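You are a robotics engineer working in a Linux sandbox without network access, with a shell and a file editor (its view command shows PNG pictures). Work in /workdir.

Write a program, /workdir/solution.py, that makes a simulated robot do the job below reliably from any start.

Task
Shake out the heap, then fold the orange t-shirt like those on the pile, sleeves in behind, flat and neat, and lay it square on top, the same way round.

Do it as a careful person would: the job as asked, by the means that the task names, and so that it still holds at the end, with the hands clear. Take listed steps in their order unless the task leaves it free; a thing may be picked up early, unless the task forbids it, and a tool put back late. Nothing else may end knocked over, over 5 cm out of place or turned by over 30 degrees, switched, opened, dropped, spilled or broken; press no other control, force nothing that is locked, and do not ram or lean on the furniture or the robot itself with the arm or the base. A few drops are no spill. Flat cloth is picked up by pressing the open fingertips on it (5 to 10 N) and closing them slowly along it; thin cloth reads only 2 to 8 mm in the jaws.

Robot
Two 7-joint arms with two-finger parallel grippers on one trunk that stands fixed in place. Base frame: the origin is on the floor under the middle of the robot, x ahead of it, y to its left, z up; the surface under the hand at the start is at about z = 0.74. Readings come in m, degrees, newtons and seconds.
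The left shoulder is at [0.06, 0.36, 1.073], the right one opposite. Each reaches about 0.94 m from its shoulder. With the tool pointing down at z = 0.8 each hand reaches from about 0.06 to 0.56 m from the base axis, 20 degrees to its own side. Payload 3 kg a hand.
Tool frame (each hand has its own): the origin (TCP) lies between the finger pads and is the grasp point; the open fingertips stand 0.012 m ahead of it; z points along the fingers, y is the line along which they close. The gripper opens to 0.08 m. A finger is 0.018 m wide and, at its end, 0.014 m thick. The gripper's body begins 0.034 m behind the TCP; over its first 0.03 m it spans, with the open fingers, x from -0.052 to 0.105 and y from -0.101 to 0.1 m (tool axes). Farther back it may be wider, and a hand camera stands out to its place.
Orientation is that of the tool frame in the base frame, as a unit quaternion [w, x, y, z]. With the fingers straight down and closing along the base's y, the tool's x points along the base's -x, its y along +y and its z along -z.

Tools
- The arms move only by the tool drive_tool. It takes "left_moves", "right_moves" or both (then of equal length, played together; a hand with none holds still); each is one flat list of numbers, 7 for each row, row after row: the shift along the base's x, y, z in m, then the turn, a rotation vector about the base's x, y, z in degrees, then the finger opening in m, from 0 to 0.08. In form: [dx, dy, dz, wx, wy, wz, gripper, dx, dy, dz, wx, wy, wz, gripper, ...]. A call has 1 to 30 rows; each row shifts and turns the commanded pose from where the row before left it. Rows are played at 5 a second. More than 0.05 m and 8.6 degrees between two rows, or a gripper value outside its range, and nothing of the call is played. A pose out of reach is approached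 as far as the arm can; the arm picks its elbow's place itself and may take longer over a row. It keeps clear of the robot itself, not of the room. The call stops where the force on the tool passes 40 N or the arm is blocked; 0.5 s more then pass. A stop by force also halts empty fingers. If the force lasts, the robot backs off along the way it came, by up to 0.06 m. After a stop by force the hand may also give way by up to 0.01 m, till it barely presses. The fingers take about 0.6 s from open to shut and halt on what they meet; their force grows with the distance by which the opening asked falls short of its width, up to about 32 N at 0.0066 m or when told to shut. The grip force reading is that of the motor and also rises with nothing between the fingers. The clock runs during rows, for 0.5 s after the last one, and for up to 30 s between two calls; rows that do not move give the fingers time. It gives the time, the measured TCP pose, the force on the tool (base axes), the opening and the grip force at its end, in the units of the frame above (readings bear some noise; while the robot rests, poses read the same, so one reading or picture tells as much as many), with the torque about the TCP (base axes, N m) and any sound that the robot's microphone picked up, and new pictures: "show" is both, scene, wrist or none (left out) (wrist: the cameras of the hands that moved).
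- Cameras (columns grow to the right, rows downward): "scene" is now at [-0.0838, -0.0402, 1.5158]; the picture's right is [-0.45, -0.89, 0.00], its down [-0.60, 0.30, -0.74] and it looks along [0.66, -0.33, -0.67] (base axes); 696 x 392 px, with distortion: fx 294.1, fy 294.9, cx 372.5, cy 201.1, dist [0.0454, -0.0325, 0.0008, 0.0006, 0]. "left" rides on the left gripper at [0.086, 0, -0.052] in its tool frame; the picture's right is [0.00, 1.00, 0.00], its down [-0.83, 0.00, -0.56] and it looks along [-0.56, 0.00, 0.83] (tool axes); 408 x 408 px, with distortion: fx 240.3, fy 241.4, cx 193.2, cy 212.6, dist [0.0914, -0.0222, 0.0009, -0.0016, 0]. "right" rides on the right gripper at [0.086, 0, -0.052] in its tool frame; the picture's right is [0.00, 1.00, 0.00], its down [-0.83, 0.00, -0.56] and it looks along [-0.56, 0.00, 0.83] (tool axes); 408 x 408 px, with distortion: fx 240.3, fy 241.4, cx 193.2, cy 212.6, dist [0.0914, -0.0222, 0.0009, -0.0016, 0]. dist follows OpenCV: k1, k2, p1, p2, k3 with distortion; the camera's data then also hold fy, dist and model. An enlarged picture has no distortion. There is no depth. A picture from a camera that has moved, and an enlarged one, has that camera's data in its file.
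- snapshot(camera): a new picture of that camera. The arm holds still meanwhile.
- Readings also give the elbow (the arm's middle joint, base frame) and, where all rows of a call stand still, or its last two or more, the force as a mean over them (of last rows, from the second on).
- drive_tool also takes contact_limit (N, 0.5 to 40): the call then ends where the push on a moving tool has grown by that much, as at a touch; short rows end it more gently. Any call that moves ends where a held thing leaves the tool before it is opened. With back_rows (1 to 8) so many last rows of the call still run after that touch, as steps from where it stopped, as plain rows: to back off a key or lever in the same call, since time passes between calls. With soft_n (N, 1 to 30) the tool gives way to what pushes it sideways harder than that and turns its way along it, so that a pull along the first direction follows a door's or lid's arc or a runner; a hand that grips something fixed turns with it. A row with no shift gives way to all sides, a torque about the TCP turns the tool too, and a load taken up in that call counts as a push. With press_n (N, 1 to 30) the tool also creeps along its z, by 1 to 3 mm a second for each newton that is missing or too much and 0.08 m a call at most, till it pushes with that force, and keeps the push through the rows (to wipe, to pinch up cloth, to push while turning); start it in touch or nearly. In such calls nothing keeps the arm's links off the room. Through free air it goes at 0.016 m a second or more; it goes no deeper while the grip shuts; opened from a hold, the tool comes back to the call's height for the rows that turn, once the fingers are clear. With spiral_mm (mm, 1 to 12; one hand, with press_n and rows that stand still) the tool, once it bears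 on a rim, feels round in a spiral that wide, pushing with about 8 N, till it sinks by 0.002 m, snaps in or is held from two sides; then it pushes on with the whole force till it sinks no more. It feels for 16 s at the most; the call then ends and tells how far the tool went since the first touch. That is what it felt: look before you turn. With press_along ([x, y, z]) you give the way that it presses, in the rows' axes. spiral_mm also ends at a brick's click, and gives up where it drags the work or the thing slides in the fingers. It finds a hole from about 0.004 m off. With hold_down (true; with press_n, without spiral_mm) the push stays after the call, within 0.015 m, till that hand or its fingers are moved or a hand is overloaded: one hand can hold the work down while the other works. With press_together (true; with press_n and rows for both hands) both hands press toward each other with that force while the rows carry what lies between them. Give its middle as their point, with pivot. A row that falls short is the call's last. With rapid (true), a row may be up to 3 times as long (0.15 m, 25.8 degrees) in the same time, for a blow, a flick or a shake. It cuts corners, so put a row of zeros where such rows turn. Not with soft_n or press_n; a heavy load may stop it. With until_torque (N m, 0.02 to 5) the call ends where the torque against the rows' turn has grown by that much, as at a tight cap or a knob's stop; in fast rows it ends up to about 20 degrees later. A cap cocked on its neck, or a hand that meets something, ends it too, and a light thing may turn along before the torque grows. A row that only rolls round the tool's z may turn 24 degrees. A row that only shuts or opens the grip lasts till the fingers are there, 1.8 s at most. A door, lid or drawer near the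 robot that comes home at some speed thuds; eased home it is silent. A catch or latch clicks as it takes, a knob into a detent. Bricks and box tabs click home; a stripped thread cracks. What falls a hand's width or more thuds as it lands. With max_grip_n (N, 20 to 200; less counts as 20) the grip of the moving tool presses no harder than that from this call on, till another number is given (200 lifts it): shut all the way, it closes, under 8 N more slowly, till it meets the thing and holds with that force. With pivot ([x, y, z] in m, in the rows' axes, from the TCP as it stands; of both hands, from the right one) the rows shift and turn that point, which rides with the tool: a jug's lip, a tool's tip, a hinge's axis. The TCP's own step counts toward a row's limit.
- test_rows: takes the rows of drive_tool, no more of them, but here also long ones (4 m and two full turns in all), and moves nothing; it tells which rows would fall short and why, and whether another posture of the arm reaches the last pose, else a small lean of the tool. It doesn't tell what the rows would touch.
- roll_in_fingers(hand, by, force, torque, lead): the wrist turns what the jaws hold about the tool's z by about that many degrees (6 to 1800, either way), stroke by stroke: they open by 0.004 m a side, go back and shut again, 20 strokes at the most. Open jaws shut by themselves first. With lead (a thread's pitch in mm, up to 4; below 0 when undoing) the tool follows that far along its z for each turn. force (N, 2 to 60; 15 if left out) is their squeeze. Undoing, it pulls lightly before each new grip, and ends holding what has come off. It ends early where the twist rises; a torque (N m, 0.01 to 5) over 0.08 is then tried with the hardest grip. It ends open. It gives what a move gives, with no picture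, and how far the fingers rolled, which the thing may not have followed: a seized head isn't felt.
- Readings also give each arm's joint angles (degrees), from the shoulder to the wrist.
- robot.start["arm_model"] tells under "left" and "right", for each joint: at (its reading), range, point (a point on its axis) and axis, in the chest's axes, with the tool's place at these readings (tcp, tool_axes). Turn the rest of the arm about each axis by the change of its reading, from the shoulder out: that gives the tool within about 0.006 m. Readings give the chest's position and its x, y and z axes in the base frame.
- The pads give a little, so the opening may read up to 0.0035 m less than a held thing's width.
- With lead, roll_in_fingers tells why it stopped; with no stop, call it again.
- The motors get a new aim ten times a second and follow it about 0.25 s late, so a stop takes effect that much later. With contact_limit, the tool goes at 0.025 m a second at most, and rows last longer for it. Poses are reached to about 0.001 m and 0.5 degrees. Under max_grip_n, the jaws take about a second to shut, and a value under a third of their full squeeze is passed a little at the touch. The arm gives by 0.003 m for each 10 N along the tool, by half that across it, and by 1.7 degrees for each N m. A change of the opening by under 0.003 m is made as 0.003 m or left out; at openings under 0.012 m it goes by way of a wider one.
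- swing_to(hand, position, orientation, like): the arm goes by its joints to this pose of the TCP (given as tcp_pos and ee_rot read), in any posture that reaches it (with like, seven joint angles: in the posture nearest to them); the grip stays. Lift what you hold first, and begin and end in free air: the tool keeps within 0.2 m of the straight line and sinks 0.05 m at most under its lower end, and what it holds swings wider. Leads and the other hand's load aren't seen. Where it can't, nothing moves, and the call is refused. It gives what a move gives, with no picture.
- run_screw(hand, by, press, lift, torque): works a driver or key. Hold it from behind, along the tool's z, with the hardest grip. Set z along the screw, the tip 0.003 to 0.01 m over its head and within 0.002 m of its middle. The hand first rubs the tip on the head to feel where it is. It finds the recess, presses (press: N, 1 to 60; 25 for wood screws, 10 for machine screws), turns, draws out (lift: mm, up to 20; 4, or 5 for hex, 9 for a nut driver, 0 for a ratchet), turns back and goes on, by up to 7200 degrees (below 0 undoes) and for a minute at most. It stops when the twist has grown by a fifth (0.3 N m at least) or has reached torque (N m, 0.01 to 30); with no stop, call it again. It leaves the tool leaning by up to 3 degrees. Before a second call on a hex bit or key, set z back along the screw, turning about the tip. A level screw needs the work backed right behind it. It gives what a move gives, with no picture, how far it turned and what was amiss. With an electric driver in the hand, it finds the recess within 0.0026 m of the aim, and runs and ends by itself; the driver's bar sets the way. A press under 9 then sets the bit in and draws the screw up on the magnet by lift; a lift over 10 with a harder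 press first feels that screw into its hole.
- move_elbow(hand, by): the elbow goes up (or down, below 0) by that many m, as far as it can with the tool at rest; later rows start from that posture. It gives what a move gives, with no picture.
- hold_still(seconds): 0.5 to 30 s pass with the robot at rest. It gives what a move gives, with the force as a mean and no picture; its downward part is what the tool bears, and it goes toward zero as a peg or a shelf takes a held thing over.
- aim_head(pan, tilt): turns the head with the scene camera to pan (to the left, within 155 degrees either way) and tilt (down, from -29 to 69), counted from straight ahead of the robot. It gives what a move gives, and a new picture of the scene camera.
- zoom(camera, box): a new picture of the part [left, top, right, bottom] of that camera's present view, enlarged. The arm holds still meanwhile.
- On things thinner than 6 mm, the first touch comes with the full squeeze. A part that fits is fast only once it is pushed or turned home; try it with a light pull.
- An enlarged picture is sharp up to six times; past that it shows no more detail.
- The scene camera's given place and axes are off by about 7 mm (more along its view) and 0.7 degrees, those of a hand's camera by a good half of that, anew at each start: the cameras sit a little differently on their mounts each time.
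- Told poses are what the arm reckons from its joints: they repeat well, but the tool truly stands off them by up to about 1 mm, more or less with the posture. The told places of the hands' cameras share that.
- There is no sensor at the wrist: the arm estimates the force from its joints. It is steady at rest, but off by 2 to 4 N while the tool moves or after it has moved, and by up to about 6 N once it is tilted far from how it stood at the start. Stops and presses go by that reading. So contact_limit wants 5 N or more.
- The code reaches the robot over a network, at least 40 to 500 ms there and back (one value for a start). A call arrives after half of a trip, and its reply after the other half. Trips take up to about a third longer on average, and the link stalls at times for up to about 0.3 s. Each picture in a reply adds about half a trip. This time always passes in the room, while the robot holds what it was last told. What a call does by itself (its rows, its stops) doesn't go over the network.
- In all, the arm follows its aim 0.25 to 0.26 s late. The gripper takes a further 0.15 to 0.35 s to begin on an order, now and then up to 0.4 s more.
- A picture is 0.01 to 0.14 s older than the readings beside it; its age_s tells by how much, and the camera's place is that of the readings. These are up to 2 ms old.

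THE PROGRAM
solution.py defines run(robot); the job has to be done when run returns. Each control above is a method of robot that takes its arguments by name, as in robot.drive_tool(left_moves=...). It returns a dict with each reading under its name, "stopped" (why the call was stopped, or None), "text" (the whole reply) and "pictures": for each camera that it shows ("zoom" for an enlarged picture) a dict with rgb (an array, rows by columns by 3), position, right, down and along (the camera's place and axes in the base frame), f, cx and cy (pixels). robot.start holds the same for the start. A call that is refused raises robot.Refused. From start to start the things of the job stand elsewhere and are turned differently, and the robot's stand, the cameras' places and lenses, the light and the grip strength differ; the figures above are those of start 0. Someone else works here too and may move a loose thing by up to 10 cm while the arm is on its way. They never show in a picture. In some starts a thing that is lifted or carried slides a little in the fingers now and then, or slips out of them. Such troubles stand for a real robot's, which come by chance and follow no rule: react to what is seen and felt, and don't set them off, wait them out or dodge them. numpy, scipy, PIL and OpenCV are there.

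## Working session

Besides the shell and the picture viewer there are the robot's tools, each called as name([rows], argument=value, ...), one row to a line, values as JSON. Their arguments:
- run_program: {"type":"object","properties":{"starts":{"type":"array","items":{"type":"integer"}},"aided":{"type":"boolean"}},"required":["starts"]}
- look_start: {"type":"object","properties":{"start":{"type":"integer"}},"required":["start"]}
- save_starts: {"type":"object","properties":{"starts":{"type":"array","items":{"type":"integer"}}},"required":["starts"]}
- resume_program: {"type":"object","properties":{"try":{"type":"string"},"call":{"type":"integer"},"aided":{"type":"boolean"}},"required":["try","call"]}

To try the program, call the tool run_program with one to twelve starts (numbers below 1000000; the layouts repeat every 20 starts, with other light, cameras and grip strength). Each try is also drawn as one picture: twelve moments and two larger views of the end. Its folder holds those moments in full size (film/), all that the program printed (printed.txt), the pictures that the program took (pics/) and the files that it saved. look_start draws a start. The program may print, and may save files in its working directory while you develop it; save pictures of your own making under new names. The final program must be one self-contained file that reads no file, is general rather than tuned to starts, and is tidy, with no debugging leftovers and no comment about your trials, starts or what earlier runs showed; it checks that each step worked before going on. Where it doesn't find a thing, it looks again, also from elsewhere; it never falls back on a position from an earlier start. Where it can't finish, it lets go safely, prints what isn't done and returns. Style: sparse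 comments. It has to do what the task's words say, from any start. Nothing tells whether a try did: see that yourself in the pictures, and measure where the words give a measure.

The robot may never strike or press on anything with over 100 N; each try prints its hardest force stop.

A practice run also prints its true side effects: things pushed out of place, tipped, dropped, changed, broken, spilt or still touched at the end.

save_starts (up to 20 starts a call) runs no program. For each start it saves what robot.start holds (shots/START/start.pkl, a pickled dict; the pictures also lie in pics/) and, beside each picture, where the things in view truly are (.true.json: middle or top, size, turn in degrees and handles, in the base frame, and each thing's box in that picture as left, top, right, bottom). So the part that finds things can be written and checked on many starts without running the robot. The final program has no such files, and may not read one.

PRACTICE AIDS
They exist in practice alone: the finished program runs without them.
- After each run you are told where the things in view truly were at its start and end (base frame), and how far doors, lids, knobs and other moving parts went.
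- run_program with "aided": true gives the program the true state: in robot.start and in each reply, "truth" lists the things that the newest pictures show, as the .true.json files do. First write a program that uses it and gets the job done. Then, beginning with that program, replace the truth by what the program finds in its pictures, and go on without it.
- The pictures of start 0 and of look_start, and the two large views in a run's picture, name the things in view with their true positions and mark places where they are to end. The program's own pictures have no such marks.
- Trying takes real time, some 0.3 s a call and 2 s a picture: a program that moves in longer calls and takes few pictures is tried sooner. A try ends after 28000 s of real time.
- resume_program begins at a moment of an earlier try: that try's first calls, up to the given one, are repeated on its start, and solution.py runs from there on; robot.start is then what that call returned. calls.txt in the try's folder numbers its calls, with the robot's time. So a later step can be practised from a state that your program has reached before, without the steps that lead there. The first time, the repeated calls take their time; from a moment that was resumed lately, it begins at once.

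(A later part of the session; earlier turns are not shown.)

```bash
cd /workdir; cat dev/shirt.py dev/stack.py
```

```text
# ------------------------------------------------------------------ shirt

# The flat shirt: u across it from its middle, v down it from the collar's top, in m.
TOP_EDGE = np.array([(0.0, 0.017), (0.035, 0.014), (0.06, 0.008), (0.0785, 0.0), (0.092, 0.012), (0.14, 0.036), (0.212, 0.063)])
BADGE_V = 0.205
LENGTH = 0.685
FOLD_U = 0.14
FOLDED = vec(0.28, 0.365)
PILE_RIM = vec(0.132, 0.147)
PILE_TAPER = 0.039
PILE_TOP = 0.039


class Frame:
    """The shirt's own axes on the table; angle is the heading from the collar to the hem."""

    def __init__(self, origin, angle):
        self.origin, self.angle = origin, angle
        self.basis = np.array([toward(angle + 90), toward(angle)])

    def point(self, u, v):
        return self.origin + vec(u, v) @ self.basis

    def local(self, xy):
        return (xy - self.origin) @ self.basis.T


def edge_distance(sheet, mask):
    """A function that tells how far points lie outside the mask."""
    m = mask.astype(np.uint8)
    field = cv2.distanceTransform(1 - m, cv2.DIST_L2, 5) - cv2.distanceTransform(m, cv2.DIST_L2, 5)
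    field = cv2.GaussianBlur(field, (0, 0), 0.8) * sheet.res

    def distance(xy):
        px = sheet.pixel(np.concatenate([xy, np.full(xy.shape[:-1] + (1,), sheet.origin[2])], -1))
        return map_coordinates(field, [px[..., 1], px[..., 0]], order=1, mode='nearest')
    return distance


def find_collar(sheet, mask):
    """Fits the neckline and shoulders to the mask's outline: frame, half the neck's extra width, misfit."""
    u = np.linspace(-0.2, 0.2, 101)
    v = np.interp(abs(u), *TOP_EDGE.T)
    weight = np.where(abs(u) < 0.11, 1.0, 0.4)
    distance = edge_distance(sheet, mask)
    rim = sheet.point(outline(mask))[:, :2]

    def gaps(x):
        frame = Frame(x[:2], x[2] * 500)
        return weight * distance(frame.origin + np.stack([u + x[3] * np.clip(u / 0.0785, -1, 1), v], 1) @ frame.basis)

    guesses = []
    for i in range(0, len(rim), 2):
        ahead = np.roll(rim, -i, 0)[:130]
        other = ahead[np.argmin(abs(np.linalg.norm(ahead - rim[i], axis=1) - 0.157))]
        guesses += [vec(*(rim[i] + other) / 2, (heading(other - rim[i]) + turn) / 500, 0) for turn in (-90, 90)]
    inside = [x for x in guesses if distance(Frame(x[:2], x[2] * 500).point(0, 0.1)[None])[0] < -0.05]
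    fits = [least_squares(lambda x: np.append(gaps(x), 0.5 * x[3]), x, loss='soft_l1', f_scale=0.002, diff_step=None, x_scale=0.01)
            for x in sorted(inside, key=lambda x: np.mean(abs(gaps(x))))[:6]]
    if not fits:
        return None, 0.0, 1.0
    best = min(fits, key=lambda f: f.cost)
    return Frame(best.x[:2], best.x[2] * 500), best.x[3], float(np.mean(abs(best.fun)))


def ink(im, mask):
    red = cv2.GaussianBlur(im[..., 0].astype(np.float32), (0, 0), 0.6)
    hue = redness(im)
    return (red < 0.68 * cv2.morphologyEx(red, cv2.MORPH_CLOSE, disc(12))) & (hue < np.median(hue[mask]) - 0.06) & shrink(mask, 2)


def find_print(sheet, dark):
    """The shirt's frame from the badge and the lettering below it, or None."""
    xy = sheet.grid[..., :2]
    solid = grow(shrink(fill(dark), 9), 9)
    for blob in blobs(solid, int(0.0016 / sheet.res ** 2)):
        badge = xy[blob]
        centre = badge.mean(0)
        spread = np.sqrt(np.linalg.eigvalsh(np.cov(badge.T)))
        letters = xy[dark & ~grow(blob, 3)]
        letters = letters[np.linalg.norm(letters - centre, axis=1) < 0.125]
        if spread[1] > 1.7 * spread[0] or len(letters) * sheet.res ** 2 < 0.0012:
            continue
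        down = unit(np.median(letters, 0) - centre)
        for _ in range(3):
            depth = (letters - centre) @ down
            row = letters[abs(depth - np.median(depth)) < 0.028]
            across = np.linalg.eigh(np.cov(row.T))[1][:, 0]
            down = across * np.sign(across @ down)
        if unit(row.mean(0) - centre) @ down > 0.93 and len(row) > 0.6 * len(letters):
            return Frame(centre - BADGE_V * down, heading(down))
    return None


def find_pile(sheet, mask):
    """The frame (u to the left, v to the collar) of the pile's top shirt, from the two edges that face away from the head."""
    rim = sheet.point(outline(mask))[:, :2]
    centre, (width, length), angle = cv2.minAreaRect(rim.astype(np.float32))
    if abs(min(width, length) - FOLDED[0]) > 0.06 or abs(max(width, length) - FOLDED[1]) > 0.06:
        return None
    frame = Frame(vec(*centre), (angle + 45) % 90 - 45)
    for _ in range(3):
        u, v = frame.local(rim).T
        left, far = (u > 0.08) & (abs(v) < 0.12), (v > 0.08) & (abs(u) < 0.11)
        slope, side = np.polyfit(v[left], u[left], 1)
        frame = Frame(frame.point(side - PILE_RIM[0], np.mean(v[far]) - PILE_RIM[1]), frame.angle + np.degrees(slope - PILE_TAPER))
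    return frame


def table_edges(sheet, im):
    """x of the table top's near edge and y of its right edge."""
    shade = cv2.GaussianBlur(np.log(im[..., :2].sum(-1) + 10.0), (0, 0), 1) + yellowness(im)
    x, y = sheet.grid[:, 0, 0], sheet.grid[0, :, 1]
    near = np.gradient(np.median(shade[:, abs(y) < 0.2], 1)) * (abs(x - 0.36) < 0.08)
    right = np.gradient(np.median(shade[abs(x - 0.7) < 0.25], 0)) * (abs(y + 0.38) < 0.09)
    return x[np.argmin(near)] + 0.015, y[np.argmin(right)]


class Stack:
    """The shirt on the pile, measured in the pile's frame from pictures taken above it."""

    def __init__(self, pile, top, pics):
        def level(height):
            return Sheet(at(pile.point(0.22, 0.26), top + height), at(-pile.basis[1], 0), at(-pile.basis[0], 0), (0.52, 0.44), 0.002)

        self.u, self.v = pile.local(level(0).grid[..., :2]).transpose(2, 0, 1)
        self.inner = (abs(self.u) < 0.12) & (self.v > -0.162) & (self.v < 0.1)
        heights = np.arange(-0.01, 0.08, 0.002)
        scores = np.array([self.agreement(level(h), pics) for h in heights])
        self.height = cv2.medianBlur(heights[scores.argmax(0)].astype(np.float32), 5)
        self.sure = shrink(scores.max(0) > 0.3, 2)
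        self.shapes = [self.cloth(*level(0.014).paint(pic)) for pic in pics]
        sheet = level(np.median(self.height[np.hypot(self.u, self.v + 0.05) < 0.06]))
        prints = [find_print(sheet, ink(sheet.paint(pic)[0], shape)) for pic, shape in zip(pics, self.shapes)]
        self.prints = [(*pile.local(p.point(0, BADGE_V)), wrap(p.angle - 180 - pile.angle)) for p in prints if p]

    @staticmethod
    def agreement(sheet, pics):
        """How alike the fine pattern is in all pictures, where they are cast on the sheet."""
        total = power = 0
        for pic in pics:
            im, seen = sheet.paint(pic)
            grey = np.log(im.astype(np.float32).sum(-1) + 10)
            fine = (cv2.GaussianBlur(grey, (0, 0), 0.7) - cv2.GaussianBlur(grey, (0, 0), 4)) * shrink(seen, 6)
            fine /= np.sqrt(cv2.GaussianBlur(fine ** 2, (0, 0), 2) + 1e-5)
            total, power = total + fine, power + fine ** 2
        return cv2.GaussianBlur(total ** 2 - power, (0, 0), 4.5) / (cv2.GaussianBlur(power, (0, 0), 4.5) + 1e-6) / (len(pics) - 1)

    def cloth(self, im, seen):
        red = redness(im)
        table = seen & (abs(self.u) > 0.19) & (self.v > -0.1)
        found = blobs(fill(seen & ((red > np.median(red[table]) + 0.2) | burnt_rim(im))), 1000)
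        return found[0] if found else self.inner

    def edges(self):
        """How far the cloth reaches to the right, near, left and far side, each seen from above that side."""
        return [np.percentile(w[shape], 99.8) for w, shape in zip((-self.u, -self.v, self.u, self.v), self.shapes)]

    def misplaced(self):
        if not self.prints:
            return 'the print does not show on top'
        u, v, turn = np.median(self.prints, 0)
        if abs(u - 0.003) > 0.02 or abs(v + 0.018) > 0.024 or abs(turn) > 6:
            return 'the shirt does not lie square on the pile'
        if (self.edges() > vec(0.165, 0.206, 0.163, 0.203)).any():
            return 'the shirt sticks out over the pile'
        return None

    def bumps(self):
        height, spots = self.height * (self.inner & self.sure), []
        while height.max() > 0.035 and len(spots) < 5:
            peak = np.unravel_index(np.argmax(cv2.GaussianBlur(height, (0, 0), 2) + (height > 0.035)), height.shape)
            spots.append((self.u[peak], self.v[peak]))
            height[np.hypot(self.u - spots[-1][0], self.v - spots[-1][1]) < 0.045] = 0
        return spots

    def uneven(self):
        heights = self.height[self.inner & self.sure]
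        if len(heights) > 1000 and (np.percentile(heights, 98) > 0.039 or np.mean(heights < 0.007) > 0.08):
            return 'the shirt does not lie flat'
        return None
```

```bash
cd /workdir; cat dev/devtools.py dev/e8.py dev/e9.py dev/mkresume.py; cat dev/fakerun.py
```

```text
import pickle as _pickle
_COUNT = [0]


def log(*a):
    with open('log.txt', 'a') as f:
        print(*a, file=f)


def note(b, name):
    s = b.state
    t = [o for o in s.get('truth', []) if o['name'] == 'orange t-shirt']
    log(f"[{s['time']}] {name}: " + ' '.join(f"{h[0]} {b.pos(h).round(3).tolist()} o={s[h + '_opening']}" for h in HANDS))
    log('      joints', [round(v) for v in s['left_joint angles']], [round(v) for v in s['right_joint angles']], 'force', s['left_force'], s['right_force'])
    if t:
        log('      truth', t[0]['own_corners'], 'neck', t[0]['neck'], 'open', t[0]['lies_open'], 'top', t[0]['top_z'])


def truth(b):
    return [o for o in b.state['truth'] if o['name'] == 'orange t-shirt'][0]


def save(name, im, marks=()):
    _COUNT[0] += 1
    im = np.ascontiguousarray(im[..., ::-1]).copy() if im.ndim == 3 else im.astype(np.uint8) * 255
    for m in marks:
        cv2.circle(im, (int(round(m[0])), int(round(m[1]))), 4, (0, 255, 0), 1)
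    cv2.imwrite(f'v{_COUNT[0]:02d}_{name}.png', im)


def dump(name, thing):
    with open(f'd{_COUNT[0]:02d}_{name}.pkl', 'wb') as f:
        _pickle.dump(thing, f)


def layout(robot):
    known = {(0.626, 0.276): 0, (0.63, 0.231): 1, (0.671, 0.183): 2, (0.632, 0.175): 3, (0.622, 0.307): 4, (0.536, 0.215): 5, (0.63, 0.29): 6, (0.502, 0.202): 7, (0.643, 0.211): 8, (0.667, 0.194): 9, (0.549, 0.239): 10, (0.501, 0.201): 11, (0.651, 0.236): 12, (0.626, 0.188): 13, (0.643, 0.265): 14, (0.526, 0.224): 15, (0.532, 0.154): 16, (0.536, 0.258): 17, (0.594, 0.209): 18, (0.623, 0.243): 19}
    p = vec(*robot.start['left_tcp_pos'][:2])
    return known[min(known, key=lambda k: norm(vec(*k) - p))]


def report(job, pics, stack):
    b, pile = job.b, job.pile
    _COUNT[0] += 1
    dump('final', dict(pics=pics, z=job.z, pile=(pile.origin, pile.angle), truth=b.state.get('truth')))
    h = stack.height[stack.inner & stack.sure]
    log('STACK edges', np.round(stack.edges(), 3), 'print', np.median(stack.prints, 0).round(3).tolist() if stack.prints else None, 'h', np.percentile(h, [2, 50, 98]).round(3), 'bumps', len(stack.bumps()), stack.misplaced(), stack.uneven())


def finish(job):
    b, pile = job.b, job.pile
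    b.aim(30, 45)
    sheet = Sheet(at(pile.point(0.22, 0.26), job.z + 0.052), at(-pile.basis[1], 0), at(-pile.basis[0], 0), (0.52, 0.44), 0.001)
    im = sheet.paint(b.zoom(sheet.point([[0, 0], [440, 0], [0, 520], [440, 520]])))[0].copy()
    cv2.rectangle(im, (220 - 143, 260 - 186), (220 + 143, 260 + 186), (0, 255, 255), 1)
    save('final', im)
    if b.state.get('truth'):
        t = truth(b)
        log('RESULT', {k: pile.local(np.array(t[k])[..., :2]).round(3).tolist() for k in ('corners', 'own_corners', 'neck')}, 'top', round(t['top_z'] - 0.779, 3))


def attempts(job, first=0, count=5):
    import traceback
    placed = 0
    try:
        for attempt in range(first, count):
            try:
                if attempt:
                    job.start_over()
                job.fold()
                break
            except Retry as why:
                note(job.b, f'RETRY {why}')
                placed += job.on_pile
                if placed == 2:
                    break
        finish(job)
    except Exception:
        log(traceback.format_exc())


def run(robot):
    job = Job(robot)
    log('layout', layout(robot))
    job.survey()
    attempts(job)


def run(robot):
    job = Job(robot)
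    n = layout(robot)
    log('layout', n)
    job.survey()
    odd = {11: (0.0, 0.0), 13: (0.03, 0.03)}
    if n in odd:
        def first():
            del job.take_heap
            mask, _ = job.shirt('heap')
            p = job.xy[mask].mean(0) + vec(-0.03, 0.01) + odd[n]
            job.b.swing('right', at(p, job.z + 0.25), 0.0)
            job.take({'right': (p, 0.0)}, above=0.05)
        job.take_heap = first
    if n == 17:
        def flatten():
            del job.flatten
            job.flatten()
            return 'forced'
        job.flatten = flatten
    if n == 7:
        def crest(*a):
            del job.take_crest
            raise Retry('forced')
        job.take_crest = crest
    attempts(job)
# prints a resume() for a run: mkresume.py run
import sys,re,pickle,ast; sys.path.insert(0,'/workdir')
r=sys.argv[1]; L=open(r+'/log.txt').read()
m=re.search(r'calibration .*? ([\d.]+) (\{.*\})',L); p=re.findall(r'pile \[([\d. ]+)\] (\S+)',L)[0]
import glob; d=pickle.load(open(glob.glob(r+'/d01_heap.pkl')[0],'rb'))
print(f'''

def resume(robot):
    job = Job(robot)
    job.b.errors = {{n: vec(*e) for n, e in {m.group(2)}.items()}}
    job.z, job.wood = {m.group(1)}, {float(d['wood'])}
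    job.sheet = table_sheet(job.z)
    job.xy = job.sheet.grid[..., :2]
    job.edges = vec(0.35, -0.38)
    job.top = (job.xy > job.edges + 0.02).all(-1) & (job.xy[..., 0] < 1.0)
    job.pile = Frame(vec({', '.join(p[0].split())}), {p[1]})
    job.pile_y = min(job.pile.point(-FOLDED[0] / 2, v)[1] for v in (-0.18, 0.18))
    job.pile_mask = np.zeros(job.top.shape, np.uint8)
    cv2.fillPoly(job.pile_mask, [np.int32({__import__('solution').outline(d['pile'])[::12].astype(int).tolist()})], 1)
    job.pile_mask = job.pile_mask > 0
    return job
''')
# dry run against a kinematic stub, to catch plain errors
import sys,os,pickle,glob; sys.path.insert(0,'/workdir'); os.makedirs('/tmp/fr',exist_ok=True); os.chdir('/tmp/fr')
import solution as S, numpy as np, cv2
from scipy.spatial.transform import Rotation as Rot
class R:
    class Refused(Exception): pass
    def __init__(s):
        s.start=pickle.load(open('/workdir/shots/1/start.pkl','rb')); s.s=dict(s.start); s.t=0
        s.s['truth']=[dict(name='orange t-shirt',own_corners=[[0,0,0]]*4,corners=[[0,0,0]]*4,neck=[0,0,0],lies_open=0,top_z=0),dict(name='folded',centre=[.594,.395,.769],yaw=-84)]
    def drive_tool(s,left_moves=None,right_moves=None,rapid=False,**k):
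        if left_moves and right_moves: assert len(left_moves)==len(right_moves)
        for h,m in (('left',left_moves),('right',right_moves)):
            if m:
                m=np.reshape(m,(-1,7)); f=3 if rapid else 1
                assert len(m)<=30 and np.linalg.norm(m[:,:3],axis=1).max()<=0.05*f and np.linalg.norm(m[:,3:6],axis=1).max()<=8.6*f,m
                w,x,y,z=s.s[h+'_ee_rot']; r=Rot.from_quat([x,y,z,w])
                for row in m: r=Rot.from_rotvec(row[3:6],degrees=True)*r
                x,y,z,w=r.as_quat(); s.s[h+'_ee_rot']=[w,x,y,z]; s.s[h+'_tcp_pos']=list(np.array(s.s[h+'_tcp_pos'])+m[:,:3].sum(0)); s.s[h+'_opening']=max(m[-1,6],0.007); n=len(m)
        s.s['time']=round(s.s['time']+n*0.2+0.6,1); s.s['stopped']=None
        return dict(s.s)
    def swing_to(s,hand,position,orientation,like):
        s.s[hand+'_tcp_pos']=position; s.s[hand+'_ee_rot']=orientation; s.s['time']+=4; return dict(s.s)
    def hold_still(s,**k): return dict(s.s)
    def aim_head(s,**k): return dict(s.s)
    def snapshot(s,camera): return dict(s.s)
    def zoom(s,**k): return dict(pictures=dict(zoom=s.start['pictures']['scene']))
if __name__=='__main__':
    if os.path.exists('log.txt'): os.remove('log.txt')
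    r=R(); j=S.Job(r); D='/workdir/runs/016_start7/'
    def pic(name): 
        d=pickle.load(open(sorted(glob.glob(D+'d*_'+name+'.pkl'))[0],'rb')); return d.get('pic') or d['head']
    cur=['survey']; j.look_table=lambda pan=0: (j.b.aim(0,45), pic(cur[0]))[1]
    S.calibrate=lambda head,views,z:(j.b.errors,0.739)
    old=j.shirt
    def shirt(name):
        cur[0]={'heap':'survey'}.get(name,name); out=old(name); cur[0]='survey'; return out
    j.shirt=shirt
    views=pickle.load(open(D+'d00_survey.pkl','rb'))['views']
    j.b.snap=lambda h: views[5][1]
    j.lay_hem=lambda y:0.712
    od=j.dangle; j.dangle=lambda h:(od(h),0.8)[1]
    print(j.survey(), j.edges, j.pile_y); 
    try: j.fold()
    except S.Retry as e: print(e)
    print(r.s['time']); j.start_over(); print(r.s['time'],j.trailed); j.take_heap()
```

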